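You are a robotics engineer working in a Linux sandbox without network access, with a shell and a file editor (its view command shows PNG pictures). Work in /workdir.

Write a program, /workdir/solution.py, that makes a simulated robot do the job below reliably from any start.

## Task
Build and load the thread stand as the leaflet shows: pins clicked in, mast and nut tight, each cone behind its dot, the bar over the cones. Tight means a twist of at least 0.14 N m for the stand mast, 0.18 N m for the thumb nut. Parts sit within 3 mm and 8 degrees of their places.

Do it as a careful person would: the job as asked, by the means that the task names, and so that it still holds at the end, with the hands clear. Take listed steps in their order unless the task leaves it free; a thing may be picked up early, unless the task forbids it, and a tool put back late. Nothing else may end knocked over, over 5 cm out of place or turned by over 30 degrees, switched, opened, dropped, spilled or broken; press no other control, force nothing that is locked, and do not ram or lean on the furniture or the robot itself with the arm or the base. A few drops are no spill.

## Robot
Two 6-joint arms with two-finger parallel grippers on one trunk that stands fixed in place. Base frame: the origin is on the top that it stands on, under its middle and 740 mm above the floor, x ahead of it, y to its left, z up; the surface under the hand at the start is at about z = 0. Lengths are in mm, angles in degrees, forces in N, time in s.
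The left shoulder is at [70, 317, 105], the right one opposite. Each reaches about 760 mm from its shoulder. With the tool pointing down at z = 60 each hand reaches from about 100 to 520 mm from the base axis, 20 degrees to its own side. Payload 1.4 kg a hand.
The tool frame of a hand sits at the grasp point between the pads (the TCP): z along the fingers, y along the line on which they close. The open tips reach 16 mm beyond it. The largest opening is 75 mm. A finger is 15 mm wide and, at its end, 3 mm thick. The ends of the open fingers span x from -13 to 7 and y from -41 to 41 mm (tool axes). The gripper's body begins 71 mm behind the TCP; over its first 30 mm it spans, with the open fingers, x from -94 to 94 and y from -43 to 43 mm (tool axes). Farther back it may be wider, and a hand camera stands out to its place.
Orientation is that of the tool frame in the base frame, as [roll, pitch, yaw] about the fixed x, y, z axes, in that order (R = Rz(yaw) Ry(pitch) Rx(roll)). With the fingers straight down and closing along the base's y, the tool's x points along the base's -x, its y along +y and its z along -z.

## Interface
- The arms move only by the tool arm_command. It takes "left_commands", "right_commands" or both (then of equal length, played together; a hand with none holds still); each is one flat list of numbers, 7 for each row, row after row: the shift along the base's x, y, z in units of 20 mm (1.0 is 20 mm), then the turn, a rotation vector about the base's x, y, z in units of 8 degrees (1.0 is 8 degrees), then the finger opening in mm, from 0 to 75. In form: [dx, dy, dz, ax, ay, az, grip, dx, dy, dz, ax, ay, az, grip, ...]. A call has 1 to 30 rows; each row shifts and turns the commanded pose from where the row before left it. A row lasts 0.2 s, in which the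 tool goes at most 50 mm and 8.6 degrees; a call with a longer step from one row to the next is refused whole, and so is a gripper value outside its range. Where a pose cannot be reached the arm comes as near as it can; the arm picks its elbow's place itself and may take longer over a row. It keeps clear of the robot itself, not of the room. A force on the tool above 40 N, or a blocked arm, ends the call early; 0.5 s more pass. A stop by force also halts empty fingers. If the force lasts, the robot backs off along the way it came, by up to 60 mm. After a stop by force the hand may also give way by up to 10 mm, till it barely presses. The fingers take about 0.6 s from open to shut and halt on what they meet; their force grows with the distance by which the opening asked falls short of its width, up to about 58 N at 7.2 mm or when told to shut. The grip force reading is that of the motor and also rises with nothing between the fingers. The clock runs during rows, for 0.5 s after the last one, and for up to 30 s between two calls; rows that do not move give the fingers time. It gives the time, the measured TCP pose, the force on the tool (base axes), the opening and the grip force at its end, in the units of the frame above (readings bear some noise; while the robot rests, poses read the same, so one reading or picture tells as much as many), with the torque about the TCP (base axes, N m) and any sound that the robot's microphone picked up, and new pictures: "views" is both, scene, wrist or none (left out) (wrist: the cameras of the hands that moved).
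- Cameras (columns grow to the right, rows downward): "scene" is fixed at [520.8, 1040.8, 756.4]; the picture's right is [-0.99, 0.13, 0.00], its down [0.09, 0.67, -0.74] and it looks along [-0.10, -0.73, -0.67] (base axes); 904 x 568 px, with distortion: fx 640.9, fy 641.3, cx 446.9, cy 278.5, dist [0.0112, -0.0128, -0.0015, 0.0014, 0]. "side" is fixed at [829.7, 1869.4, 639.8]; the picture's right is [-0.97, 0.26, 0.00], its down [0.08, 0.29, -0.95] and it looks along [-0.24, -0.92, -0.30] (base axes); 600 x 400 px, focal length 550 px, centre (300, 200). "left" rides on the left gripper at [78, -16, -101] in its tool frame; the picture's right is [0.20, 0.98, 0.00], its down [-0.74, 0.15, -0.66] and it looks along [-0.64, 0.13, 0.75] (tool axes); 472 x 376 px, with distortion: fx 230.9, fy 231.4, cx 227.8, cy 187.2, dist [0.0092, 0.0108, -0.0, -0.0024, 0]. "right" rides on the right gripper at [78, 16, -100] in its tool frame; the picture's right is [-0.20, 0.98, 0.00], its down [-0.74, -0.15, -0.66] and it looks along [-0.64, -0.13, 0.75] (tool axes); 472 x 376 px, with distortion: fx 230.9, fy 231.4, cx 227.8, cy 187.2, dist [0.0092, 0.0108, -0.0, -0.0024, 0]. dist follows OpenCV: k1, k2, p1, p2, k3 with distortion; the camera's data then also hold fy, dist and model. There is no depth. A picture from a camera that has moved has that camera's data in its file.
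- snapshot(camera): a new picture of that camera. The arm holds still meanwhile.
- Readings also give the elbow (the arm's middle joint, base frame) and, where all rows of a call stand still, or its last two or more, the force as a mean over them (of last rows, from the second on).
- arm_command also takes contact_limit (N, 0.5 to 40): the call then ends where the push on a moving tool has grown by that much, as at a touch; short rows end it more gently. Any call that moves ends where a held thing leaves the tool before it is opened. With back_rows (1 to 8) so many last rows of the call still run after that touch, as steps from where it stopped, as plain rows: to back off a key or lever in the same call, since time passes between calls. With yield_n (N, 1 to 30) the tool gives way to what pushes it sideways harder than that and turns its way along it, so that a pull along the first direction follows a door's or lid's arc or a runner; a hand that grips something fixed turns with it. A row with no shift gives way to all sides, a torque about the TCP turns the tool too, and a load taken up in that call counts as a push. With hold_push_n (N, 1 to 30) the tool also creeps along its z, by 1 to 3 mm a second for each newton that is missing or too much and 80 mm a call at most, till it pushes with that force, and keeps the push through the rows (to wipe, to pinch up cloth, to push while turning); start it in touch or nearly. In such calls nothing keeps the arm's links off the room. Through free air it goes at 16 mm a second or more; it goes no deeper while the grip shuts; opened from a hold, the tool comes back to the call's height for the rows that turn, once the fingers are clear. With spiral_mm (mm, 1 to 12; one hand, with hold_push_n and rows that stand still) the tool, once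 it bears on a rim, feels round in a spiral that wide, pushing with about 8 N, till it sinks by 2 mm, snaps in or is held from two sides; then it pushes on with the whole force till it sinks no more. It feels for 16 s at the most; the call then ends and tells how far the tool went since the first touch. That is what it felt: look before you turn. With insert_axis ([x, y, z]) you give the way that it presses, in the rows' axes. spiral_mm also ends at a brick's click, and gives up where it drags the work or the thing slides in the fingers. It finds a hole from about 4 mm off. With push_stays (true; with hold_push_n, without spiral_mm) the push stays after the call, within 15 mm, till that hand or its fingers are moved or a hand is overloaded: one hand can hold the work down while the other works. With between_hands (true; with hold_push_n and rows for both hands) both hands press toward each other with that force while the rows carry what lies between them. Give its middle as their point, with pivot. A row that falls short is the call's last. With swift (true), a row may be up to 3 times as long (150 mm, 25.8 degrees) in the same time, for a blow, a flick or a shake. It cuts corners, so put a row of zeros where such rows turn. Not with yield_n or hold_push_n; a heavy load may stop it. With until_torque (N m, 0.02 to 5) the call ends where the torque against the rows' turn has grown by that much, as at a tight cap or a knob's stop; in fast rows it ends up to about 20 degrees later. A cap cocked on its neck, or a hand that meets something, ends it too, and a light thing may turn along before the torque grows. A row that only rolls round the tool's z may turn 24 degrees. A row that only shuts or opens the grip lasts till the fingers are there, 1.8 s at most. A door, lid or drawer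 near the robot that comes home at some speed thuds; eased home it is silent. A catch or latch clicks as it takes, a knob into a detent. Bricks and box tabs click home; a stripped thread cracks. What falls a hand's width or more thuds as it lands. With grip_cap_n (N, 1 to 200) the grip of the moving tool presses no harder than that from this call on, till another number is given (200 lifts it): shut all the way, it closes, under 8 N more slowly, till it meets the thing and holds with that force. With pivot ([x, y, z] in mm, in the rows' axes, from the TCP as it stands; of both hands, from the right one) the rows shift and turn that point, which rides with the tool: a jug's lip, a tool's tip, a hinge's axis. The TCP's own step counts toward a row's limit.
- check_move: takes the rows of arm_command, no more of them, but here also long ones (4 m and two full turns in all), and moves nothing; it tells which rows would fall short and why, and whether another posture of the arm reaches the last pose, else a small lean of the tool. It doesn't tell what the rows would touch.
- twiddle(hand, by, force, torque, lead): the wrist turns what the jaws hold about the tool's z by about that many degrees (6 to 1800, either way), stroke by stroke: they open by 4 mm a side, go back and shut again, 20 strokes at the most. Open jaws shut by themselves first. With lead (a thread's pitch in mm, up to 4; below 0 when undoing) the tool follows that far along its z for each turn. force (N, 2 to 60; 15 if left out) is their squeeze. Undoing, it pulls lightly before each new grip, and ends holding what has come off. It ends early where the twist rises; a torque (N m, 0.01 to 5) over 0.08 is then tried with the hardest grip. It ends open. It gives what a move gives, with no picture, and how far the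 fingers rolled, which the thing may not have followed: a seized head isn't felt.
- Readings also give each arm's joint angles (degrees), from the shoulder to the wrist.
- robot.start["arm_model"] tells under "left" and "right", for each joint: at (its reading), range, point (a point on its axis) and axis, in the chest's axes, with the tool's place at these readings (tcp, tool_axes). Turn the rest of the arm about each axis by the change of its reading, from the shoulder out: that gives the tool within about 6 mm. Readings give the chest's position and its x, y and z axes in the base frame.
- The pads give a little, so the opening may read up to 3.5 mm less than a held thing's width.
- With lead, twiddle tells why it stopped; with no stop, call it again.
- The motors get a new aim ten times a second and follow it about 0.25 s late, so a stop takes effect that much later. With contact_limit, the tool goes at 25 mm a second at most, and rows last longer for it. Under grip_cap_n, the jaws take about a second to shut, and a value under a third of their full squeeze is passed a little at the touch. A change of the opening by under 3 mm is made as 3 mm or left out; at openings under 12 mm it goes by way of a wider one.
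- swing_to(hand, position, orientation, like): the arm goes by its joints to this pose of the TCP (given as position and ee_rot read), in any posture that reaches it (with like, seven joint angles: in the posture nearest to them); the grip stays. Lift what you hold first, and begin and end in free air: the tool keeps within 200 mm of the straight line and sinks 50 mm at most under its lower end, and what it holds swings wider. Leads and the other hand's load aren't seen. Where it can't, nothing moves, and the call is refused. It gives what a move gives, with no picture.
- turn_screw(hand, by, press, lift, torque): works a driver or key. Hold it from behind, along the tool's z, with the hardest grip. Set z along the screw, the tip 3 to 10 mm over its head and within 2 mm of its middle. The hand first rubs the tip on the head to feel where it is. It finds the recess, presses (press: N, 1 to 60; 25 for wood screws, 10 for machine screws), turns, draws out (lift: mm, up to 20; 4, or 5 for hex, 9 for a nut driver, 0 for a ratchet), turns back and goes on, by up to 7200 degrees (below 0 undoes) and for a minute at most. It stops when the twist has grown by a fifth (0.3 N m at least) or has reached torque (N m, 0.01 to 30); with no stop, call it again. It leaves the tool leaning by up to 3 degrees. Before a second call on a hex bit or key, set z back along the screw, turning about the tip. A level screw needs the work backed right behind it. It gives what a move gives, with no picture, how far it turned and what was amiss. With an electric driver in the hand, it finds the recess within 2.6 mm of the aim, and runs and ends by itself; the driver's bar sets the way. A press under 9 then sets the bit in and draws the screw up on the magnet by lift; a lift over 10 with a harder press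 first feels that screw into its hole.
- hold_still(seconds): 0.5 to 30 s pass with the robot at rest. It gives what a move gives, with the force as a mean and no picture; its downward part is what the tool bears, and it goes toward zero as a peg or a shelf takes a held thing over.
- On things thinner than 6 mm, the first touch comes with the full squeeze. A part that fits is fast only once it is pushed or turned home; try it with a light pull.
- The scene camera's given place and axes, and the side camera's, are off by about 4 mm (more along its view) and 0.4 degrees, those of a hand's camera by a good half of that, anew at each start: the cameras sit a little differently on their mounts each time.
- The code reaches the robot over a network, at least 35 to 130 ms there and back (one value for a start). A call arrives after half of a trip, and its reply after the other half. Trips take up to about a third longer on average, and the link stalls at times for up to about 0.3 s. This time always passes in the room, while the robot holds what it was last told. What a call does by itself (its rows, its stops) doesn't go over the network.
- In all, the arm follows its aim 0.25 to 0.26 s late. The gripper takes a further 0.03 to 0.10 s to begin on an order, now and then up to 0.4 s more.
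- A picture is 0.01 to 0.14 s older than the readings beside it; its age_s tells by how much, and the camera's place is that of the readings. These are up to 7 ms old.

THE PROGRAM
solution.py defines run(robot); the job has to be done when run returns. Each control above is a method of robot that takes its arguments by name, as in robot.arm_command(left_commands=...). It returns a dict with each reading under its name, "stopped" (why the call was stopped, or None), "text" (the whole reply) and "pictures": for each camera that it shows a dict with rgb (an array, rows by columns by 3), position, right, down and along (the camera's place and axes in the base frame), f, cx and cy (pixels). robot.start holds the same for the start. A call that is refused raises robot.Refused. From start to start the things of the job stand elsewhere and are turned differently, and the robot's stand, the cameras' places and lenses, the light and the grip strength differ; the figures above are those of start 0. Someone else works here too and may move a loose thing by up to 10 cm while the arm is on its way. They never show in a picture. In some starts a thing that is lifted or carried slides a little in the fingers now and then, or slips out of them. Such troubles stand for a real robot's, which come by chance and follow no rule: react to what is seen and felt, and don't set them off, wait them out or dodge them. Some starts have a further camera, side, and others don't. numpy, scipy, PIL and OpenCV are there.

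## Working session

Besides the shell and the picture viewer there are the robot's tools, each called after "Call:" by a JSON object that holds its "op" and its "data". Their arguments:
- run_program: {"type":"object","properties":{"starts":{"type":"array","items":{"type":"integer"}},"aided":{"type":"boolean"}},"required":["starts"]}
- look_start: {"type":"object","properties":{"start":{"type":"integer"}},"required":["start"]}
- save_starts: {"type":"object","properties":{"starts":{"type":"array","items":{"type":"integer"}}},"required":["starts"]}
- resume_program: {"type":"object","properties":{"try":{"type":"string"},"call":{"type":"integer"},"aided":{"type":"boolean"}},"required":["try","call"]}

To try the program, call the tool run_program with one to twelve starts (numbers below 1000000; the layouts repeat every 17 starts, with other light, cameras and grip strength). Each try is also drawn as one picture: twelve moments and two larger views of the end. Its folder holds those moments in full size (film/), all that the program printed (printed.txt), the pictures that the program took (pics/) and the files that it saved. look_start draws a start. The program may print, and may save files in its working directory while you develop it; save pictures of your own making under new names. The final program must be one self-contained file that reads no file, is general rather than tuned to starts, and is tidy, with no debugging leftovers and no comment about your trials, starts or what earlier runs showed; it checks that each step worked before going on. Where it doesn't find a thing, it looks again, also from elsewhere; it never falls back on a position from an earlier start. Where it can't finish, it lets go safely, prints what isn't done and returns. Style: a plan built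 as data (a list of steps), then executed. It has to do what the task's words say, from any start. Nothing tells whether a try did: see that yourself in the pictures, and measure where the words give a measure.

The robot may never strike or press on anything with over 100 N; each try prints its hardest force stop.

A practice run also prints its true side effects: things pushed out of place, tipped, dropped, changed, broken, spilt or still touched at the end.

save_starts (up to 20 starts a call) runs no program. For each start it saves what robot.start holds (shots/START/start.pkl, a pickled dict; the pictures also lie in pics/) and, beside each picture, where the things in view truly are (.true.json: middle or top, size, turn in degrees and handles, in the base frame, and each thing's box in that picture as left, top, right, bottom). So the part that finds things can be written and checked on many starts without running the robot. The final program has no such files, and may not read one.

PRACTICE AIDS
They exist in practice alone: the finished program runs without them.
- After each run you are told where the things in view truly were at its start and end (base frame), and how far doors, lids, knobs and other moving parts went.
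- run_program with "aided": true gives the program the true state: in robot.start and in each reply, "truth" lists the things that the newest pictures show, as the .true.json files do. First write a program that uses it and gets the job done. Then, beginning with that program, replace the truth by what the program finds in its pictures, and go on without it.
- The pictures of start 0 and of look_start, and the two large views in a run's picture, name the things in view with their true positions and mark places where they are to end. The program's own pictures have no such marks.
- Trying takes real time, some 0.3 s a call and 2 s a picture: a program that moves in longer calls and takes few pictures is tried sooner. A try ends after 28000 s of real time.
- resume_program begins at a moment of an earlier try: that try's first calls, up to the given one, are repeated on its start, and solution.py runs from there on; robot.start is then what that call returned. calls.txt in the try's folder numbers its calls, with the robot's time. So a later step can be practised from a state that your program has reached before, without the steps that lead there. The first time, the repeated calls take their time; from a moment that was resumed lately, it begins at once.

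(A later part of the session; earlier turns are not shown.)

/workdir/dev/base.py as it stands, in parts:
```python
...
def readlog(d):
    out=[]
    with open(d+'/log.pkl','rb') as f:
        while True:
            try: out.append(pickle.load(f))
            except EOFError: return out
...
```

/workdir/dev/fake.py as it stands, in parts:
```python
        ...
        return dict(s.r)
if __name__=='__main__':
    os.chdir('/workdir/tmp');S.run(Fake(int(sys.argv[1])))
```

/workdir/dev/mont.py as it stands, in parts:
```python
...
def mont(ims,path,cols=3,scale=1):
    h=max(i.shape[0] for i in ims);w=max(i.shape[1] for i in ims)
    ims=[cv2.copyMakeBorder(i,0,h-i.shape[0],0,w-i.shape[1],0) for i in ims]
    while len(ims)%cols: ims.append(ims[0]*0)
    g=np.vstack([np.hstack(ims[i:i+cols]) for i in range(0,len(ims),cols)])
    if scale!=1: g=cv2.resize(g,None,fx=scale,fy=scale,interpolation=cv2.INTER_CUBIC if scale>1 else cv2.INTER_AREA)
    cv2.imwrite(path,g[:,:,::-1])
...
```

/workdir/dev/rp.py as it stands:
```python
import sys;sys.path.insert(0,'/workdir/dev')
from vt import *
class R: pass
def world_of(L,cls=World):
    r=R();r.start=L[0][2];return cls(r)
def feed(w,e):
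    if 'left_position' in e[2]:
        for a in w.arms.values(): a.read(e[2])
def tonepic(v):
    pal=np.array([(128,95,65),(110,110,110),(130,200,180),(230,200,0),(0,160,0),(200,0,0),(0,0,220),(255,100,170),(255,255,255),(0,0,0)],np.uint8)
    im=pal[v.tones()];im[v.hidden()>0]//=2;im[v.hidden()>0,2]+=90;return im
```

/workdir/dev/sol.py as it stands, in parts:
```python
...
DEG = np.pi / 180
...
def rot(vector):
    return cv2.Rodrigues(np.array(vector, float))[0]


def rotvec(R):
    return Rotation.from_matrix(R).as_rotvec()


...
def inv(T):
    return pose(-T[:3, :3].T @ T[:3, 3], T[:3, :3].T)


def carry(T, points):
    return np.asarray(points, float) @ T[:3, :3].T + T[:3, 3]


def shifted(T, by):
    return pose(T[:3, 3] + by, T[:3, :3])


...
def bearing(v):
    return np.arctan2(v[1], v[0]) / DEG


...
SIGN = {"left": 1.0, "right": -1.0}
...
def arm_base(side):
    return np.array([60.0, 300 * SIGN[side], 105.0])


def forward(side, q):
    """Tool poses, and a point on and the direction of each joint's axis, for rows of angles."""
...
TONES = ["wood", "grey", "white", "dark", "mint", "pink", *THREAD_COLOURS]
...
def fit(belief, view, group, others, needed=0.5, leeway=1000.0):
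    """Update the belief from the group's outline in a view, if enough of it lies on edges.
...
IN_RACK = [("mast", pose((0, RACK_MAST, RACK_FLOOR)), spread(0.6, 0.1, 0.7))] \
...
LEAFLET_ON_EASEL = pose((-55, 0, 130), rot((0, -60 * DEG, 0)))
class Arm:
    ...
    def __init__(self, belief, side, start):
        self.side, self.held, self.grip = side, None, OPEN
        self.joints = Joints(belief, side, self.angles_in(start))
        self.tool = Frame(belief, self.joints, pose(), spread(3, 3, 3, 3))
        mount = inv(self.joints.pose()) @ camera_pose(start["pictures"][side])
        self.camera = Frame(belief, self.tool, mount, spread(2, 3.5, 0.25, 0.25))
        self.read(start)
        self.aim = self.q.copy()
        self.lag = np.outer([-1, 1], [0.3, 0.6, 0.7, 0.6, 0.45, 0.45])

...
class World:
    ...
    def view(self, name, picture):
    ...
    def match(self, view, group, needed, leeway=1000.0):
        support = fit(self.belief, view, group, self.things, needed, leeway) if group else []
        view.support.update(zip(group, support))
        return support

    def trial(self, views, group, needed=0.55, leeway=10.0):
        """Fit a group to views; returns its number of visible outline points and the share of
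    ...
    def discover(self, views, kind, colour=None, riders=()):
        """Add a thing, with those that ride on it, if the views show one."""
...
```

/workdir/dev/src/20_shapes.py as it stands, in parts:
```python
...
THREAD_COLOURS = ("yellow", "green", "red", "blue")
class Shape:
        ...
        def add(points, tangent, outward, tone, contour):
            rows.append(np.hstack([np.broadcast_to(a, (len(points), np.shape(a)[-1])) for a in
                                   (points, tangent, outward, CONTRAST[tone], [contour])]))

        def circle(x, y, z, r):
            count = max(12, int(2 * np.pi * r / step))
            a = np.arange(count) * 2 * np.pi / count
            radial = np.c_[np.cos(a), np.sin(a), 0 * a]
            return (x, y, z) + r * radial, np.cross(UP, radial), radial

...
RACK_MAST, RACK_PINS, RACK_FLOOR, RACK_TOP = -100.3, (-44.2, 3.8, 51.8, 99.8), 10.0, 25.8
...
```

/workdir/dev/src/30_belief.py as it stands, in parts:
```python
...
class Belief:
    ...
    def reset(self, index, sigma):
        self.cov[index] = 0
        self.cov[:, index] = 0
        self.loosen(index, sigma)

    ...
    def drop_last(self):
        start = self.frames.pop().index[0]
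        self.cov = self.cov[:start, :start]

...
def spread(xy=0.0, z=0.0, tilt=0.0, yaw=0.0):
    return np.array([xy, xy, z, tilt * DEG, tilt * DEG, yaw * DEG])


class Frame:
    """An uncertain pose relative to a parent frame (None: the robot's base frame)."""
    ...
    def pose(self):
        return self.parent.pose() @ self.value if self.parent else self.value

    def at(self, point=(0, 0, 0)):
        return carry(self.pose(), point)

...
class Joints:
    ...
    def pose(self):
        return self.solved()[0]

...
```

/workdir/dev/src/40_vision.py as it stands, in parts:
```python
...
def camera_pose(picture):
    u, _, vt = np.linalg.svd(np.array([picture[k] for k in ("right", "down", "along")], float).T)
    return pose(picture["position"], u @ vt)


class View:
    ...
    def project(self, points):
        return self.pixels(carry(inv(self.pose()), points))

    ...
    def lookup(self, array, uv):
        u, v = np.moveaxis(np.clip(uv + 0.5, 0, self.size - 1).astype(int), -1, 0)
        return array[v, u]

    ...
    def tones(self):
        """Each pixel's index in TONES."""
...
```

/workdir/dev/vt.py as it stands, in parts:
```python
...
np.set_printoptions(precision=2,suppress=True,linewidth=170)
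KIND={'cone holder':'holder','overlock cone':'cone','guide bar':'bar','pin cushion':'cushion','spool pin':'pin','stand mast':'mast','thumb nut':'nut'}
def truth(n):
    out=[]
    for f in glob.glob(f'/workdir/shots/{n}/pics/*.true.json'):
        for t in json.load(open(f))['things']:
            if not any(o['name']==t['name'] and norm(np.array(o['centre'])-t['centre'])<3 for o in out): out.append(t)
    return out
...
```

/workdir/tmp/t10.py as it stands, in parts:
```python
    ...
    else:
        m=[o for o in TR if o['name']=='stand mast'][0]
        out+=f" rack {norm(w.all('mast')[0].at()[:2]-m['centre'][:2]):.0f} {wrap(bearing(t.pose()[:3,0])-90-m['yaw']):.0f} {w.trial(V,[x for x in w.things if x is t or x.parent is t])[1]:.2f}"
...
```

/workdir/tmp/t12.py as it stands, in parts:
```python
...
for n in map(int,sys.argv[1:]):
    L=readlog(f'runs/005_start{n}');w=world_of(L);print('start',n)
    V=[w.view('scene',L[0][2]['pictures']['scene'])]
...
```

```bash
cd /workdir && cat > tmp/t13.py <<'EOF'
import sys;sys.path.insert(0,'/workdir/dev')
from rp import *
def true_world(L,n):
    w=world_of(L)
    V=[w.view('scene',L[0][2]['pictures']['scene'])];v=V[0]
    w.plate=pl=w.discover(V,'plate')
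    w.belief.reset(w.scene.index,spread(4,7,.4,.4));w.belief.reset(pl.index,spread(20,.1,.03,1))
    for o in truth(n):
        k=KIND.get(o['name'])
        if k in (None,'pin','mast'): continue
        col=None
        if k=='cone':
            best=0
            for c in THREAD_COLOURS:
                m=sum(v.lookup(v.tones(),v.project(np.array([*o['centre'][:2],z])))==TONES.index(c) for z in range(10,100,5))
                if m>best: best,col=m,c
            if not col: continue
        w.add(k,None,pose((*o['centre'][:2],0),yaw=o['yaw']-90),spread(.3,.05,.02,.3),col)
    m=[o for o in truth(n) if o['name']=='stand mast'][0];ps=[o for o in truth(n) if o['name']=='spool pin']
    d=np.mean([o['centre'][:2] for o in ps],0)-m['centre'][:2]
    w.rack=w.add('rack',None,pose((*m['centre'][:2],0),yaw=bearing(d)-90)@pose((0,-RACK_MAST,0)),spread(.7,.05,.02,.5))
    for r,val,s in IN_RACK: w.add(r,w.rack,val,s)
    ea=w.add('easel',None,pl.pose()@pose((250,-55,0)),spread(25,0,0,4));lf=w.add('leaflet',ea,LEAFLET_ON_EASEL,spread(1,1,.5,.1))
    w.match(v,[t for t in w.things if t.kind in ('cone','holder','bar','cushion','nut')],.3);w.match(v,[pl],.4);w.trial(V,[lf],.45,100)
    return w
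if __name__=='__main__':
  out={}
  for n in map(int,sys.argv[1:]):
    L=readlog(f'runs/005_start{n}');w=true_world(L,n);print('start',n)
    D=inv(camera_pose(L[0][2]['pictures']['scene']))@w.scene.pose();print(' scene',D[:3,3],rotvec(D[:3,:3])/DEG,w.plate.at())
    for a in w.arms.values(): print(' ',a.side,'finger fit',(inv(inv(a.joints.pose())@camera_pose(L[0][2]['pictures'][a.side]))@a.camera.value)[:3,3])
    G=[t for t in w.things if t.kind!='easel'];rec=[]
    for i,e in enumerate(L):
        feed(w,e)
        for c,p in e[2].get('pictures',{}).items():
            if c not in SIGN: continue
            a=w.arms[c];v=w.view(c,p);C0=camera_pose(p)
            prev=[r for r in rec if r[0]==c]
            f=Frame(w.belief,None,C0@(inv(prev[-1][2])@prev[-1][3] if prev else np.eye(4)),spread(8,8,3,3) if not prev else spread(6,6,1.2,1.2));v.camera=f
            S=fit(w.belief,v,G,w.things,.55);N=sum(x for x,y in S);s=sum(x*y for x,y in S)/max(N,1)
            sd=np.sqrt(np.diag(w.belief.cov)[f.index]);D=inv(C0)@f.pose()
            if s>.55 and N>150: rec.append((c,a.q.copy(),C0,f.pose(),w.belief.cov[np.ix_(f.index,f.index)].copy(),i))
            print(' ',i,c[0],N,'%.2f'%s,a.q.round(),'d',(f.pose()-C0)[:3,3].round(1),(rotvec(D[:3,:3])/DEG).round(2),'sd %.1f'%sd[:3].max())
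            w.belief.drop_last()
    pickle.dump(rec,open(f'tmp/cam{n}.pkl','wb'))
EOF
OMP_NUM_THREADS=1 python3 tmp/t13.py 0 1 2 4 6 > tmp/o1 & OMP_NUM_THREADS=1 python3 tmp/t13.py 8 9 14 15 > tmp/o2; wait; cat tmp/o2; head -28 tmp/o1
```

```text
start 8
 scene [-0.94 -3.16 -0.68] [-0.11  0.08  0.05] [420.23   0.47  -0.  ]
  left finger fit [-1.01 -1.59 -0.23]
  right finger fit [ 3.53 -0.71 -3.34]
  0 r 392 0.97 [ 0. 25. 74. 83. 90.  1.] d [-8.8  4.8 -2.7] [-3.38  0.41 -0.18] sd 0.4
  0 l 264 0.92 [ 1. 25. 79. 77. 89.  1.] d [ 8.2 -3.1  6.3] [ 5.24  1.88 -1.21] sd 0.9
  5 l 888 0.91 [  9. -27.  97.  79.  70. -31.] d [-1.1  0.5 -1. ] [ 5.19  1.6  -4.62] sd 0.7
  7 r 858 0.83 [ 67. -18.  92.  77. 105.  26.] d [-16.3  11.4  -0.6] [-3.05  0.52  0.75] sd 0.7
  9 l 139 0.90 [-1.  2. 72. 78. 97.  6.] d [ 3.  -2.8 -1.4] [ 5.63  1.55 -0.39] sd 1.8
  12 l 655 0.91 [ 52.   6.  67.  71.  79. -22.] d [ 0.7 15.4 -3.4] [ 6.18  1.9  -2.76] sd 0.9
  14 r 246 1.00 [ 14.   0.  78.  81. 107.  37.] d [-4.9  9.5  0.4] [-2.67  0.65  1.47] sd 0.9
  16 l 1059 0.89 [ 72. -20.  91.  82. 104.  23.] d [10.  15.7 -4.1] [5.12 2.86 1.94] sd 0.7
  18 l 187 0.90 [  4. -28.  95.  83. 106.  21.] d [ 4.3 -1.4 -4. ] [5.03 1.85 1.15] sd 1.4
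  20 r 684 0.65 [ 55.   2.  76.  81.  75. -32.] d [-6.2 -6.  -1.2] [-3.1   0.08 -1.86] sd 0.8
start 9
 scene [ 3.22 -2.4  -3.26] [-0.    0.27 -0.01] [ 419.78 -150.02   -0.  ]
  left finger fit [-0.84 -2.28  4.21]
  right finger fit [ 3.03 -0.61  1.19]
  0 r 534 0.92 [ 0. 25. 74. 82. 89.  1.] d [-4.3  5.  -4.3] [-2.45 -0.3   1.82] sd 0.5
  0 l 157 0.93 [ 1. 25. 73. 83. 89.  0.] d [ 1.9 -8.2 -4. ] [-0.04  3.31 -3.41] sd 1.7
  5 l 877 0.88 [48. -4. 78. 70. 85. -6.] d [-8.6 -7.7 -3.3] [ 0.29  3.72 -2.75] sd 0.8
  7 r 859 0.84 [ 67. -18.  92.  77. 105.  26.] d [-12.3  10.   -0.7] [-1.91 -0.27  2.24] sd 0.9
  9 l 1135 0.87 [ 64. -28.  97.  79.  94.   4.] d [-9.7 -7.7 -4.6] [ 0.08  3.58 -2.77] sd 0.7
  11 r 167 0.96 [-27.  -6.  81.  81. 101.  18.] d [ 1.   0.2 -2.1] [-1.88 -0.3   2.74] sd 1.1
  13 l 518 0.87 [  9.   7.  64.  83.  77. -28.] d [-4.6 -8.4 -2.3] [ 0.24  3.3  -3.2 ] sd 0.9
  15 l 464 0.94 [83. 23. 53. 67. 89. -5.] d [-12.3  -3.7  -9.7] [ 0.65  3.65 -2.44] sd 1.2
  17 r 299 0.93 [ -2. -10.  86.  80. 106.  29.] d [-0.4  2.8 -0.8] [-1.71 -0.25  3.03] sd 0.9
  19 l 231 0.87 [ 46. -13.  86.  83. 117.  44.] d [  3.3 -12.7  -1.9] [-0.11  3.49 -2.85] sd 1.9
start 14
 scene [-0.93  0.21  4.8 ] [-0.04  0.05 -0.18] [ 419.59 -200.16   -0.  ]
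  left finger fit [-0.    0.36 -0.04]
  right finger fit [ 1.32  0.25 -5.21]
  0 r 449 0.87 [-45.   5. 100.  76.  90. -45.] d [5.1 2.3 8.4] [ 4.    4.68 -2.8 ] sd 0.8
  0 l 0 0.00 [ 0. 25. 77. 79. 89.  1.] d [0. 0. 0.] [0. 0. 0.] sd 8.0
  5 l 916 0.92 [46.  5. 70. 77. 88. -5.] d [4.1 3.3 0. ] [ 1.19 -0.04  1.34] sd 0.7
  7 r 458 0.36 [ 34.   2.  71.  79. 102.  22.] d [-0.1  2.2  9.8] [ 4.    4.68 -2.8 ] sd 6.0
  9 l 1030 0.90 [ 64. -27.  97.  78.  95.  10.] d [ 3.4  4.2 -1.9] [ 0.95 -0.15  1.72] sd 0.7
  11 r 304 0.89 [-26. -10.  85.  75. 100.  26.] d [-7.6  7.3 -2.1] [ 2.94  1.6  -6.56] sd 1.1
  14 r 416 0.82 [60. -3. 77. 72. 80. -6.] d [ 16.2 -17.4  -2.5] [ 4.45  1.01 -5.23] sd 0.9
  16 r 539 0.93 [  5. -25.  96.  79. 104.  34.] d [-6.2 -2.5 -4.1] [ 1.74  1.4  -7.  ] sd 0.9
  18 r 898 0.84 [ 72. -22.  94.  82. 104.  37.] d [ 12.6 -19.2  -5.4] [ 1.2   0.58 -7.91] sd 0.7
  20 l 44 0.91 [ 21.  11.  66.  77. 109.  37.] d [-2.2  4.   0.2] [ 0.62 -0.33  1.56] sd 4.5
start 15
 scene [ 1.64 -1.28  4.82] [-0.38  0.22  0.15] [ 419.88 -100.01   -0.  ]
  left finger fit [-2.9  -0.88  1.85]
  right finger fit [ 2.48 -2.6  -1.49]
  0 r 500 0.97 [ 0. 25. 74. 82. 90.  0.] d [-4.3  5.7 -1.8] [-0.91 -0.92 -0.82] sd 0.4
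  0 l 110 0.96 [ 1. 25. 75. 81. 90.  1.] d [-6.1 -5.5 -5.6] [-3.71  0.17 -1.95] sd 1.6
  5 l 825 0.82 [46.  6. 69. 78. 88. -5.] d [-11.1 -11.5  -0.9] [-3.75  0.49 -1.94] sd 0.9
  7 r 910 0.87 [ 67. -18.  92.  77. 105.  26.] d [-7.1  3.6 -5.3] [-1.29 -0.91 -1.11] sd 0.9
  9 l 1134 0.84 [ 61. -25.  96.  81.  93.   5.] d [-17.4 -14.1  -1. ] [-3.72  0.21 -2.74] sd 0.7
  12 r 415 0.84 [ 64.  -4.  81.  73.  73. -24.] d [-8.8 -1.  -4.2] [ 0.49 -1.3  -1.62] sd 0.9
  14 l 165 0.96 [-11.   0.  78.  81.  78. -31.] d [-8.1 -3.7 -2.7] [-3.99  1.64 -0.22] sd 1.8
  16 r 226 0.98 [-10. -34. 102.  80. 112.  35.] d [-1.1  3.6 -2. ] [-0.88 -0.21 -0.05] sd 0.9
  18 r 277 0.99 [-17. -34. 101.  83.  99.  16.] d [-2.4  3.3 -2.5] [-0.82 -0.62 -0.18] sd 0.9
  20 l 511 0.92 [ 70.  14.  57.  84.  79. -21.] d [-18.6  -9.6  -1.6] [-3.79  0.9  -0.76] sd 0.8
start 0
 scene [-0.33 -4.81 -2.28] [ 0.06 -0.01 -0.05] [438.38 198.47  -0.01]
  left finger fit [-1.01 -1.03  1.48]
  right finger fit [ 2.93 -0.17 -2.72]
  0 r 0 0.00 [12. 25. 72. 83. 90. 12.] d [0. 0. 0.] [0. 0. 0.] sd 8.0
  0 l 351 0.62 [-59.   2. 102.  76.  91. -59.] d [ 1.9  0.4 -1.9] [-0.36 -2.22  1.51] sd 1.5
  5 l 586 0.92 [-14. -15.  89.  77.  73. -29.] d [ 0.2  4.4 -2.9] [-0.38 -2.21  1.28] sd 0.9
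  7 r 757 0.91 [52. 15. 61. 69. 98. 11.] d [-15.4  15.    2.1] [-3.94  0.53  2.62] sd 0.7
  9 r 1104 0.84 [70. -6. 84. 77. 91. -3.] d [-22.8  14.6  -1.6] [-4.51  0.01  1.76] sd 0.5
  12 l 309 0.92 [ 55. -21.  93.  82.  73. -31.] d [ 3.6 -2.4 -4.4] [ 0.44 -1.93  1.84] sd 0.8
  14 l 785 0.90 [-27. -13.  88.  82.  83. -14.] d [-2.3  3.2 -2.4] [-0.01 -2.89  1.02] sd 0.7
  16 l 211 0.82 [-17.   3.  78.  68. 102.  18.] d [-5.4  4.2 -1.7] [ 0.83 -2.45  1.12] sd 1.0
  18 r 948 0.90 [ 48.  23.  49.  80.  85. -12.] d [-15.8  11.9  -1.5] [-4.83 -0.33  0.93] sd 0.6
  20 l 670 0.92 [ 71. -25.  98.  79. 109.  31.] d [ 0.6  2.5 -4.3] [ 0.7  -1.86  2.76] sd 0.6
start 1
 scene [ 2.61  1.59 -5.35] [-0.26  0.16 -0.11] [419.89 -99.93  -0.01]
  left finger fit [0.34 1.26 0.52]
  right finger fit [ 0.47  0.72 -3.21]
  0 r 427 0.94 [ 1. 25. 74. 82. 90.  0.] d [-3.6  6.2  1.4] [-1.37 -1.82  2.44] sd 0.5
  0 l 60 1.00 [ 0. 25. 74. 82. 89.  1.] d [ 1.9 -4.1  1.6] [0.5  2.13 0.76] sd 2.7
  5 l 825 0.88 [46.  5. 69. 78. 88. -5.] d [-0.8 -1.  -0.4] [1.16 2.61 1.3 ] sd 0.7
  7 r 937 0.93 [ 67. -18.  92.  77. 105.  26.] d [-11.7   5.6   0.7] [-1.07 -2.02  2.25] sd 0.7
  9 l 1146 0.83 [ 62. -29.  97.  79.  92.   6.] d [ 1.1  0.6 -2.8] [0.71 2.44 1.68] sd 0.6
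  11 r 215 0.85 [-44. -23.  96.  77.  81. -18.] d [-3.5  5.1  0.7] [-1.27 -1.8   2.38] sd 0.9
  13 l 109 0.98 [ 40.   8.  69.  79. 120.  51.] d [ 2.1 -3.  -1.5] [-1.31  1.28  1.65] sd 1.8
  15 l 391 0.94 [82. 22. 54. 66. 87. -1.] d [-0.8  0.8 -6. ] [1.73 2.81 1.73] sd 1.2
  17 l 373 0.91 [ 12.  -5.  83.  69.  81. -11.] d [-0.9 -3.   0.8] [1.3  2.17 0.65] sd 1.0
  19 r 537 0.87 [77. -8. 80. 77. 89. -4.] d [-13.2  -0.1  -0.4] [-0.86 -2.26  1.67] sd 0.7
```

```bash
cd /workdir && cat > tmp/t14.py <<'EOF'
import sys;sys.path.insert(0,'/workdir/dev')
from rp import *
from scipy.optimize import least_squares
def model(side,x,q,C0):
    T0=forward(side,q)[0][0];M=inv(T0)@C0
    return forward(side,q+x[:6])[0][0]@M@pose(x[6:9],rot(x[9:12]*DEG))
allx=[]
for n in (0,1,2,4,6,8,9,14,15):
    rec=pickle.load(open(f'tmp/cam{n}.pkl','rb'))
    for side in SIGN:
        r=[e for e in rec if e[0]==side]
        if len(r)<3: continue
        def res(x,raw=False):
            out=[]
            for _,q,C0,C,cov,i in r:
                D=inv(C)@model(side,x,q,C0);e=np.r_[D[:3,3],rotvec(D[:3,:3])]
                if raw: out.append(np.r_[e[:3],e[3:]/DEG]);continue
                W=np.linalg.cholesky(np.linalg.inv(cov*2+np.diag(spread(.7,.7,.15,.15)**2))).T
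                out.append(W@e)
            if raw: return np.array(out)
            return np.r_[np.concatenate(out),x/[3,3,3,3,3,3,2.3,2.3,3.5,.27,.27,.27]]
        s=least_squares(res,np.zeros(12),loss='soft_l1');E=res(s.x,True)
        allx.append(s.x)
        print(n,side[0],len(r),s.x[:6].round(1),s.x[6:9].round(1),s.x[9:].round(2),'res',np.sqrt((E**2).mean(0)).round(2))
print(np.mean(allx,0),np.std(allx,0))
EOF
OMP_NUM_THREADS=1 python3 tmp/t14.py
```

```text
0 l 6 [-0.1 -0.7  1.9 -1.1 -1.  -2.6] [-0.8  2.4 -1.1] [-0.08  0.    0.05] res [1.27 1.54 1.43 0.35 0.31 0.55]
0 r 3 [ 1.8 -0.8  0.5 -3.9  0.3  2.8] [ 4.6 -2.4 -8.1] [-0.33 -0.07 -0.14] res [5.96 1.46 2.11 0.28 0.08 0.2 ]
1 l 4 [0.2 0.3 0.4 1.1 2.4 0.8] [-0.9  0.9  1.9] [-0.24  0.07  0.09] res [1.58 2.12 0.34 0.34 0.22 0.29]
1 r 4 [-0.3  1.   0.2 -1.5 -0.2  2.7] [ -0.3  -1.  -13.8] [-0.89 -0.08 -0.04] res [3.49 0.32 0.58 0.2  0.18 0.31]
2 l 6 [-0.7 -0.1  1.4  1.6 -0.4 -3.4] [0.4 2.6 2.6] [-0.36  0.09  0.09] res [4.03 3.18 0.8  0.47 0.17 0.25]
2 r 4 [-0.6  0.8  0.8 -3.6 -1.2  0.1] [  1.2  -1.5 -15.9] [-0.83 -0.03 -0.08] res [5.14 2.31 1.01 0.1  0.16 0.42]
4 l 4 [-0.1  0.5  1.   0.9  1.8 -2.4] [-2.9  1.6  2.4] [-0.45 -0.    0.09] res [2.01 2.62 0.38 0.49 0.15 0.18]
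4 r 5 [-1.   1.1  0.6 -0.4 -0.4 -1.1] [ 3.8 -0.5 -6.6] [-0.01  0.08 -0.03] res [3.16 1.51 1.14 0.25 0.47 0.37]
6 l 5 [-1.   0.8  0.9  0.5 -0.7  0.1] [-1.9  1.4  2.6] [-0.02  0.17  0.24] res [4.25 2.08 1.03 0.43 0.2  0.09]
6 r 5 [-0.8  0.3  0.9  2.   0.3 -2.2] [ 8.9  0.8 -1.9] [-0.73  0.02 -0.1 ] res [4.35 4.21 1.81 0.67 0.34 0.58]
8 l 5 [-1.6  1.9  1.   3.  -0.4  0.7] [-0.2  3.1  0. ] [ 0.15 -0.13 -0.11] res [9.3  5.31 4.85 0.41 0.51 0.41]
8 r 4 [ 0.5 -1.8  1.5 -2.4  0.3  0. ] [ 2.9 -3.1 -6.7] [-0.76 -0.1  -0.2 ] res [7.25 1.93 1.53 0.07 0.3  0.23]
9 l 6 [-0.1  0.3  0.9 -0.7  0.4  4.5] [-1.5 -0.4 -2.3] [-0.1   0.06  0.08] res [1.25 2.55 1.01 0.21 0.15 0.31]
9 r 4 [ 0.1 -1.7  1.4 -2.1 -0.3  1.8] [-0.6 -1.2  0. ] [-0.22 -0.03  0.01] res [5.7  2.16 2.71 0.1  0.09 0.32]
14 r 5 [ 0.8  0.7  1.5  2.6  1.6 -4.2] [ 7.3  4.6 -0.6] [-0.53  0.12 -0.01] res [11.74  3.58  3.72  0.32  0.47  0.61]
15 l 4 [ 1.2 -0.4  1.  -4.7  0.1  3.1] [ -5.   -1.3 -12.8] [0.04 0.03 0.1 ] res [5.04 1.81 4.77 0.19 0.12 0.03]
15 r 5 [ 1.1 -0.1  0.3 -0.4  1.6  1. ] [-0.2 -2.9 -3.2] [-0.12  0.05  0.05] res [2.64 1.59 1.08 0.25 0.31 0.63]
[-0.05  0.12  0.96 -0.53  0.25  0.1   0.89  0.18 -3.73 -0.32  0.02  0.01] [0.87 0.95 0.47 2.23 0.99 2.39 3.48 2.16 5.77 0.32 0.08 0.11]
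```

```bash
cd /workdir && cat > tmp/t15.py <<'EOF'
import sys;sys.path.insert(0,'/workdir/dev')
from rp import *
for n in (8,14,15,9,1,0):
    rec=pickle.load(open(f'tmp/cam{n}.pkl','rb'));L=readlog(f'runs/005_start{n}');w=world_of(L)
    for side in SIGN:
        print(n,side)
        for _,q,C0,C,cov,i in [e for e in rec if e[0]==side]:
            T0=forward(side,q)[0][0];T=C@inv(w.arms[side].camera.value)
            d=T[:3,3]-T0[:3,3]
            print('  ',q.round(),T0[:3,3].round(),'dbase',d.round(1),'dtool',(T0[:3,:3].T@d).round(1),'rtool',(rotvec(T0[:3,:3].T@T[:3,:3])/DEG).round(1),'rbase',(rotvec(T[:3,:3]@T0[:3,:3].T)/DEG).round(1))
EOF
OMP_NUM_THREADS=1 python3 tmp/t15.py | sed 's/\. / /g;s/\.\]/]/g;s/  */ /g'
```

```text
8 left
 [ 1 25 79 77 89 1] [397 295 107] dbase [-1 0 0.2] dtool [ 1 0 -0.2] rtool [ 0.5 5.2 -2.2] rbase [-0.5 5.3 2.2]
 [ 9 -27 97 79 70 -31] [249 234 255] dbase [ -2 5 -10.9] dtool [10.4 2 5.9] rtool [ 2.9 4.7 -4.6] rbase [-0.2 6.9 2.1]
 [ 52 6 67 71 79 -22] [278 -0 277] dbase [ 3.4 20.8 -15.6] dtool [25.2 7.1 1.4] rtool [ 1.6 6 -3.5] rbase [4.8 4.7 2.3]
 [ 72 -20 91 82 104 23] [150 105 260] dbase [ 11.1 24.2 -13.4] dtool [15.2 24.6 7.5] rtool [-2.3 5.7 -0.5] rbase [5.2 2.8 1.7]
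 [ 4 -28 95 83 106 21] [243 317 259] dbase [ -1.4 1.5 -13.5] dtool [ 8 1.2 11.1] rtool [-1 5.4 -0.6] rbase [-1.5 5.2 1.3]
8 right
 [ 0 25 74 83 90 1] [ 392 -296 126] dbase [-0.9 0.2 -0.1] dtool [0.9 0.2 0.2] rtool [ 0.6 -3.3 -0.3] rbase [-0.6 -3.3 0.3]
 [ 67 -18 92 77 105 26] [175 -88 250] dbase [-9.9 11 4.9] dtool [-1.6 14.8 -4.6] rtool [-0.2 -3.1 0.3] rbase [ 2.1 -2.2 -0.1]
 [ 14 0 78 81 107 37] [ 357 -252 239] dbase [-2.1 3.9 5 ] dtool [ 1.1 2.5 -6.1] rtool [-0.9 -2.8 0.8] rbase [-0.3 -3.1 -0.3]
 [ 55 2 76 81 75 -32] [216 -36 241] dbase [-0.8 -0.7 3.8] dtool [-1 0.9 -3.8] rtool [ 1.9 -2.6 -1.4] rbase [ 2.6 -2.2 0.4]
14 left
 [46 5 70 77 88 -5] [292 55 255] dbase [ 2.6 4 -2.8] dtool [2.7 4.5 1.8] rtool [-0.5 1.4 1.1] rbase [ 1.7 0.2 -0.8]
 [ 64 -27 97 78 95 10] [153 123 253] dbase [ 2.6 4.4 -4.2] dtool [3.8 4.8 2.4] rtool [-0.7 1.2 1.4] rbase [ 1.7 -0.4 -0.9]
14 right
 [-45 5 100 76 90 -45] [ 224 -507 124] dbase [ 2.2 11.6 -1 ] dtool [-2.3 11.6 0.9] rtool [-2.3 3.6 -5.2] rbase [2.4 3.6 5.2]
 [-26 -10 85 75 100 26] [ 308 -431 261] dbase [ -4.6 5.7 -10.4] dtool [11.7 -1.1 5 ] rtool [ 2.6 3.6 -6 ] rbase [-0.6 6.2 4 ]
 [60 -3 77 72 80 -6] [200 -6 272] dbase [ 15.4 -15.2 -13.2] dtool [ 14.3 -20.5 4 ] rtool [ 1.8 4.8 -4.7] rbase [-5.7 -2.5 3.1]
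 [ 5 -25 96 79 104 34] [ 268 -297 253] dbase [-2.7 -3.6 -9.3] dtool [ 5.1 -5.4 7.1] rtool [ 3.3 2.4 -6.1] rbase [-4.1 4.9 3.7]
 [ 72 -22 94 82 104 37] [ 137 -103 248] dbase [ 16.3 -18.2 -10 ] dtool [ 0.6 -24.9 8.5] rtool [ 4.6 2.1 -6.3] rbase [-6.9 -2.4 3.6]
15 left
 [46 6 69 78 88 -5] [294 55 256] dbase [-7 -8.5 7.8] dtool [ -5.7 -10.8 -5.9] rtool [ 0.2 -3.8 -1.8] rbase [-3.6 -1.6 1.5]
 [ 61 -25 96 81 93 5] [159 132 247] dbase [-13.5 -11.9 7.4] dtool [ -5.5 -17.8 -5.7] rtool [ 0.9 -3.9 -2.3] rbase [-4.3 -0.7 1.6]
 [-11 0 78 81 78 -31] [356 347 237] dbase [-4.4 3.1 6.3] dtool [ 2.3 1.4 -7.9] rtool [-1.9 -3.7 -1.3] rbase [-0.2 -3.9 1.9]
 [ 70 14 57 84 79 -21] [167 -46 260] dbase [-12.6 -10.7 6.8] dtool [-13.3 -12 -0.8] rtool [-0.9 -3.6 -1.2] rbase [-3.6 -0 1.5]
15 right
 [ 0 25 74 82 90 0] [ 397 -296 124] dbase [-0.8 0.3 0 ] dtool [0.8 0.3 0 ] rtool [ 1.2 -0.7 0.2] rbase [-1.2 -0.7 -0.1]
 [ 67 -18 92 77 105 26] [174 -88 250] dbase [-2.6 -0.5 -0.5] dtool [ 2.2 1.2 -0.8] rtool [ 1.6 -1 -0.1] rbase [-0.5 -1.6 -0.8]
 [ 64 -4 81 73 73 -24] [167 -5 255] dbase [-2.8 0 -3.5] dtool [1.8 2.6 3.1] rtool [ 1.8 0.8 -0.2] rbase [-0.8 -1.7 -0.8]
 [-10 -34 102 80 112 35] [ 223 -368 248] dbase [-2.7 -0.3 1.6] dtool [ 0.1 -2.2 -2.3] rtool [ 0.2 -0.9 0.3] rbase [-0.7 -0.5 -0.4]
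 [-17 -34 101 83 99 16] [ 208 -361 246] dbase [-3.5 -1.4 0.9] dtool [ 1.2 -3.2 -1.8] rtool [ 0.7 -0.7 0.5] rbase [-0.6 -0.3 -0.8]
9 left
 [ 1 25 73 83 89 0] [396 295 131] dbase [-0.8 -0.8 0.9] dtool [ 0.8 -0.8 -0.9] rtool [-0.3 -0.1 -4.8] rbase [ 0.3 -0.1 4.8]
 [48 -4 78 70 85 -6] [271 51 274] dbase [-4.7 1.8 -1.7] dtool [ 4.3 -2.9 -1.1] rtool [-0.9 0.3 -4.5] rbase [-0.8 1.8 4.2]
 [ 64 -28 97 79 94 4] [153 129 253] dbase [-5.7 0.8 -2 ] dtool [ 4.1 -4.5 -0.4] rtool [-0.9 0.2 -4.4] rbase [-0.8 1.4 4.3]
 [ 9 7 64 83 77 -28] [391 232 269] dbase [-4.1 0.4 0.6] dtool [ 2.6 -2.3 -2.2] rtool [-0.4 0.2 -4.6] rbase [-1.5 1.2 4.3]
 [83 23 53 67 89 -5] [ 118 -150 248] dbase [-5 2.4 -8.3] dtool [ 7 -5.3 4.9] rtool [-1.1 0.8 -4.2] rbase [0.6 1.7 4 ]
 [ 46 -13 86 83 117 44] [263 158 264] dbase [-2.5 -4.6 0.8] dtool [ 1.7 -4.4 -2.3] rtool [-0.8 -0.1 -4.6] rbase [-2 -0.3 4.1]
9 right
 [ 0 25 74 82 89 1] [ 395 -295 125] dbase [-1.2 0.4 0.3] dtool [ 1.2 0.4 -0.3] rtool [-0.3 -2.6 1.6] rbase [ 0.3 -2.6 -1.7]
 [ 67 -18 92 77 105 26] [173 -89 250] dbase [-9.9 6.4 3.4] dtool [ 1.6 11.1 -4.9] rtool [-0.8 -2.1 1.9] rbase [ 2.6 -0.7 -1.2]
 [-27 -6 81 81 101 18] [ 297 -442 252] dbase [-2.2 -2.7 2.5] dtool [-1.5 -3.5 -1.9] rtool [-1.1 -2.2 2.4] rbase [-0.4 -3.1 -1.6]
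 [ -2 -10 86 80 106 29] [ 318 -335 246] dbase [-2.1 -0.4 3.2] dtool [-0.1 -1.6 -3.5] rtool [-1.4 -2.1 2.5] rbase [ 0.8 -3.2 -1.5]
1 left
 [46 5 69 78 88 -5] [293 56 257] dbase [ 1.3 4.5 -4.2] dtool [4.3 3.8 2.5] rtool [-2.4 1.6 -0.7] rbase [ 2.4 -0.4 1.7]
 [ 62 -29 97 79 92 6] [149 131 257] dbase [ 3.7 5.4 -6 ] dtool [5.2 6.3 3.5] rtool [-2.7 1.2 -0.4] rbase [ 2.2 -1 1.7]
 [82 22 54 66 87 -1] [ 118 -152 251] dbase [ 4.3 4.2 -11.6] dtool [10 5.1 6.7] rtool [-2.7 2.2 -0.5] rbase [ 2.5 -1.6 2 ]
 [ 12 -5 83 69 81 -11] [368 218 249] dbase [-1.8 1.8 -3.7] dtool [4 0.9 1.8] rtool [-1.7 1.7 -1 ] rbase [1.5 1.2 1.7]
1 right
 [ 1 25 74 82 90 0] [ 396 -295 124] dbase [-0.7 1.1 0.3] dtool [ 0.7 1.1 -0.3] rtool [ 0.1 -1.3 3 ] rbase [-0.2 -1.3 -3 ]
 [ 67 -18 92 77 105 26] [175 -90 249] dbase [-6.6 2.9 0.5] dtool [ 2.7 6.3 -2.2] rtool [ 0.4 -0.8 3 ] rbase [ 1.5 0.1 -2.8]
 [-44 -23 96 77 81 -18] [ 224 -441 245] dbase [-2.7 -0.5 1.1] dtool [ 1.4 -1.6 -2 ] rtool [ 0.1 -1.2 2.9] rbase [ 0.7 -1.7 -2.5]
 [77 -8 80 77 89 -4] [123 -21 269] dbase [-7 1.2 -1.2] dtool [0.4 7.1 0.9] rtool [ 0.9 -0.5 2.7] rbase [ 0.6 0.6 -2.8]
0 left
 [-59 2 102 76 91 -59] [161 542 129] dbase [ 3.2 -3.1 0.5] dtool [-3.2 -3.1 -0.6] rtool [ 0.5 -0.6 2.6] rbase [-0.5 -0.6 -2.6]
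 [-14 -15 89 77 73 -29] [312 333 259] dbase [-1 1.1 -0.2] dtool [ 1.2 0.7 -0.6] rtool [ 0.7 -0.6 2.3] rbase [ 0.5 -0.8 -2.3]
 [ 55 -21 93 82 73 -31] [158 114 253] dbase [ 0.5 -1.4 -3.2] dtool [0.5 0.5 3.5] rtool [0.1 0.1 2.6] rbase [ 0.1 -1.2 -2.3]
 [-27 -13 88 82 83 -14] [275 399 244] dbase [-1.6 -1.5 -0.5] dtool [ 2 -1.2 -0.3] rtool [ 1.3 -0.4 2.5] rbase [-0.1 -0.4 -2.8]
 [-17 3 78 68 102 18] [394 424 243] dbase [-3.4 0.2 -1.4] dtool [ 2.9 2.3 -0.3] rtool [1.1 0.6 2.4] rbase [-0.1 0.7 -2.6]
 [ 71 -25 98 79 109 31] [158 119 246] dbase [-2.1 0.7 -3.9] dtool [ 3.9 -0.7 2 ] rtool [-0.3 0.6 3.3] rbase [ 2.1 -0.7 -2.5]
0 right
 [52 15 61 69 98 11] [327 19 256] dbase [-10.1 15.2 9.8] dtool [-7.1 18.2 -6.9] rtool [-1.3 -4.1 1.6] rbase [ 4.2 -1.9 -0.6]
 [70 -6 84 77 91 -3] [161 -34 240] dbase [-16.8 19 6.2] dtool [-14.8 21.5 -0.7] rtool [-0.2 -4.5 1.4] rbase [ 4.6 -0.6 -1 ]
 [ 48 23 49 80 85 -12] [331 12 247] dbase [-8 14.2 7.3] dtool [-11.2 13.6 -2.6] rtool [ 0.6 -4.6 1 ] rbase [ 4.1 -2.3 -1 ]
```

```bash
cd /workdir && cat > tmp/t14.py <<'EOF'
import sys;sys.path.insert(0,'/workdir/dev')
from rp import *
from scipy.optimize import least_squares
QH=np.array([0.5,25,74,82,90,0.5])
def model(side,x,q,C0):
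    T0=forward(side,q)[0][0];M=inv(T0)@C0
    off=forward(side,QH+x[:6])[0][0][:3,3]-forward(side,QH)[0][0][:3,3]
    return shifted(forward(side,q+x[:6])[0][0],x[12:15]-off)@M@pose(x[6:9],rot(x[9:12]*DEG))
allx=[]
for n in (0,1,2,4,6,8,9,14,15):
    rec=pickle.load(open(f'tmp/cam{n}.pkl','rb'));L=readlog(f'runs/005_start{n}');w=world_of(L)
    for side in SIGN:
        r=[e for e in rec if e[0]==side]
        if len(r)<3: continue
        def res(x,raw=False):
            out=[]
            for _,q,C0,C,cov,i in r:
                D=inv(C)@model(side,x,q,C0);e=np.r_[D[:3,3],rotvec(D[:3,:3])]
                if raw: out.append(np.r_[e[:3],e[3:]/DEG]);continue
                W=np.linalg.cholesky(np.linalg.inv(cov*2+np.diag(spread(.7,.7,.15,.15)**2))).T
                out.append(W@e)
            if raw: return np.array(out)
            return np.r_[np.concatenate(out),x/[3,3,3,3,3,3,2.3,2.3,3.5,.27,.27,.27,1,1,1]]
        s=least_squares(res,np.zeros(15),loss='soft_l1');E=res(s.x,True)
        allx.append(s.x);a=w.arms[side]
        print(n,side[0],len(r),s.x[:6].round(1),s.x[6:9].round(1),(inv(inv(a.joints.pose())@camera_pose(L[0][2]['pictures'][a.side]))@a.camera.value)[:3,3].round(1),s.x[9:12].round(1),s.x[12:].round(1),'res',np.sqrt((E**2).mean(0)).round(1))
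print(np.mean(allx,0),np.std(allx,0))
EOF
OMP_NUM_THREADS=1 python3 tmp/t14.py| sed 's/\. / /g;s/\.\]/]/g;s/  */ /g'
```

```text
0 l 6 [-0.3 -0.4 0.6 -0 -1.1 -2.8] [-0.9 -0.7 -0.7] [-1 -1 1.5] [-0 0 0.1] [-0.5 -0.3 -0.8] res [2 1.5 1.6 0.4 0.3 0.5]
0 r 3 [-0.1 0.5 -0.7 -4.5 -0.7 1.2] [ 2.4 -2.1 -0.8] [ 2.9 -0.2 -2.7] [ 0 -0.1 -0.2] [-0.4 -0.1 -0.2] res [0.5 0.5 0.1 0.1 0.1 0.1]
1 l 4 [ 0.5 0.2 -0.3 1.8 2.5 1.1] [-1.1 -1.3 -2.4] [0.3 1.3 0.5] [-0.1 0.1 0.1] [-0.1 0.1 -0.2] res [1.4 2.1 0.9 0.3 0.2 0.3]
1 r 4 [-0.2 0.4 -1.5 0.4 -0.1 2.8] [ 1.3 -1.5 -4.1] [ 0.5 0.7 -3.2] [-0.5 -0.1 -0.1] [-0.1 -0 -0.3] res [1.3 0.7 0.7 0.2 0.2 0.4]
2 l 6 [-0.2 0.2 -0.5 2.8 -0.2 -2.8] [-1.6 -1.8 -2.9] [ 0.3 0.5 -1.2] [-0 0 0.2] [-0.4 0.4 -0.5] res [1.3 2.1 0.9 0.5 0.2 0.4]
2 r 4 [-0.5 0.5 -1.4 -1.4 -1.1 0.3] [ 1.5 -2 0.1] [ 1.7 -0.2 1.6] [-0.5 -0.1 -0.1] [-0.1 0.3 -0.6] res [1.8 1.6 0.4 0.1 0.2 0.5]
4 l 4 [ 0.5 0.7 0.4 1.4 1.9 -1.9] [-1.9 -2.9 -3.1] [-0.2 0.3 1.4] [-0.4 0 0.1] [-0.2 0 -0.4] res [1.4 2.5 0.9 0.5 0.2 0.3]
4 r 5 [-0.4 0.2 -1.1 2.3 -0.4 -0.5] [ 1.7 -2.1 -0.3] [ 1.1 -0.8 0.7] [-0.2 0.1 -0 ] [ 0.6 -0.2 -0.5] res [1.7 2 0.4 0.2 0.5 0.4]
6 l 5 [-0.4 0.4 -0.5 2.3 -0.6 0.5] [-1.2 -1.9 4.4] [ 0.5 -1.3 6 ] [-0 0.2 0.2] [-0.1 0.1 -0.4] res [1.6 1.7 1.3 0.4 0.2 0.2]
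6 r 5 [-0.7 0.9 -2.5 4.4 0.2 -2.1] [ 4 -2.7 -7.2] [ 1.3 1.2 -5.1] [-0.5 -0.1 -0.2] [-0.2 -0.2 -1.1] res [3.7 4 1.3 0.7 0.4 0.6]
8 l 5 [-0.1 0.4 -0.9 6.4 -0.5 2.1] [-1.8 -1.3 -1.9] [-1 -1.6 -0.2] [0.1 0 0.1] [ 0 0.4 -0.5] res [2.3 1.6 0.4 0.4 0.5 0.3]
8 r 4 [-0.2 -0.3 -0.8 -1.9 0.5 -0.5] [ 4.5 -2.8 -6.2] [ 3.5 -0.7 -3.3] [-0.4 0 -0.1] [ 1.2 -1.1 -0.5] res [3.4 0.9 2.5 0.1 0.3 0.2]
9 l 6 [-0.2 0.5 -0.4 0.3 0.3 4.4] [-2.1 -3.5 0.9] [-0.8 -2.3 4.2] [0 0.1 0.1] [ 0.2 -0 -1.3] res [1.1 2.6 1.1 0.2 0.1 0.3]
9 r 4 [-0.1 -0.2 -0.8 -1.5 -0.3 1.6] [ 3 -1.4 0.1] [ 3 -0.6 1.2] [-0.1 0.1 -0 ] [-0.1 0.1 -0.1] res [0.9 0.4 0.3 0.1 0.1 0.3]
14 r 5 [ 0.5 -0.1 0.5 4.2 1.7 -4.4] [-0.3 -1 -7.4] [ 1.3 0.2 -5.2] [-0.4 0.1 0 ] [-0.2 -1 -0.4] res [2.1 1.8 0.8 0.3 0.5 0.6]
15 l 4 [-0.3 0.1 -1 -3.1 -0.5 1.7] [-2.5 -1.1 0.7] [-2.9 -0.9 1.9] [ 0.1 -0.1 0 ] [ 0.1 0 -0.2] res [1.1 0.6 0.7 0.1 0.1 0 ]
15 r 5 [ 0.6 0.1 -1 0.5 1.6 0.6] [ 2.1 -3.1 -2.4] [ 2.5 -2.6 -1.5] [0.1 0.1 0 ] [ 0.1 0.1 -0.4] res [1.6 1.6 0.7 0.3 0.3 0.5]
[-0.11 0.23 -0.7 0.85 0.2 0.08 0.41 -1.96 -1.94 -0.17 0.03 0.02 0 -0.08 -0.49] [0.38 0.35 0.75 2.74 1.07 2.23 2.22 0.79 3 0.24 0.07 0.12 0.39 0.41 0.3 ]
```

```bash
cd /workdir && cat > tmp/t16.py <<'EOF'
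import sys;sys.path.insert(0,'/workdir/dev');sys.path.insert(0,'/workdir/tmp')
from rp import *
from t13 import true_world
QH=np.array([0.5,25,74,82,90,0.5]);ims=[]
for n,side,dq in ((8,'left',[-.1,.4,-.9,6.4,-.5,2.1]),(0,'right',[-.1,.5,-.7,-4.5,-.7,1.2]),(14,'right',[.5,-.1,.5,4.2,1.7,-4.4])):
  L=readlog(f'runs/005_start{n}');w=true_world(L,n)
  for e in (L[0],L[-1]):
    for x in L:
        feed(w,x)
        if x is e: break
    p=e[2]['pictures']['scene'];v=w.view('scene',p);im=cv2.resize(p['rgb'],None,fx=2,fy=2,interpolation=cv2.INTER_CUBIC);q=w.arms[side].q
    off=forward(side,QH+dq)[0][0][:3,3]-forward(side,QH)[0][0][:3,3];print(off)
    for qq,sh,c in ((q,0*off,(255,0,0)),(q+dq,-off,(0,255,0))):
        T,P,A=forward(side,qq);pts=np.vstack([arm_base(side)*[1,1,0],P[0][:5],carry(T[0],[(-44,0,-71),(0,0,0),(0,38,16),(0,0,0),(0,-38,16)])])+sh
        uv=(v.project(pts)*2).astype(np.int32);cv2.polylines(im,[uv],False,c,1)
        for u in uv: cv2.circle(im,tuple(u.tolist()),3,c,-1)
    c=uv.mean(0).astype(int);x0=int(np.clip(c[0]-400,0,1008));y0=int(np.clip(c[1]-380,0,376));ims.append(im[y0:y0+760,x0:x0+800])
mont(ims,'tmp/m.png',3,.7)
EOF
OMP_NUM_THREADS=1 python3 tmp/t16.py
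```

```text
[-22.86  -2.32   7.65]
[-22.86  -2.32   7.65]
[21.79  2.52 -3.22]
[21.79  2.52 -3.22]
[-19.11  -5.72   3.23]
[-19.11  -5.72   3.23]
```

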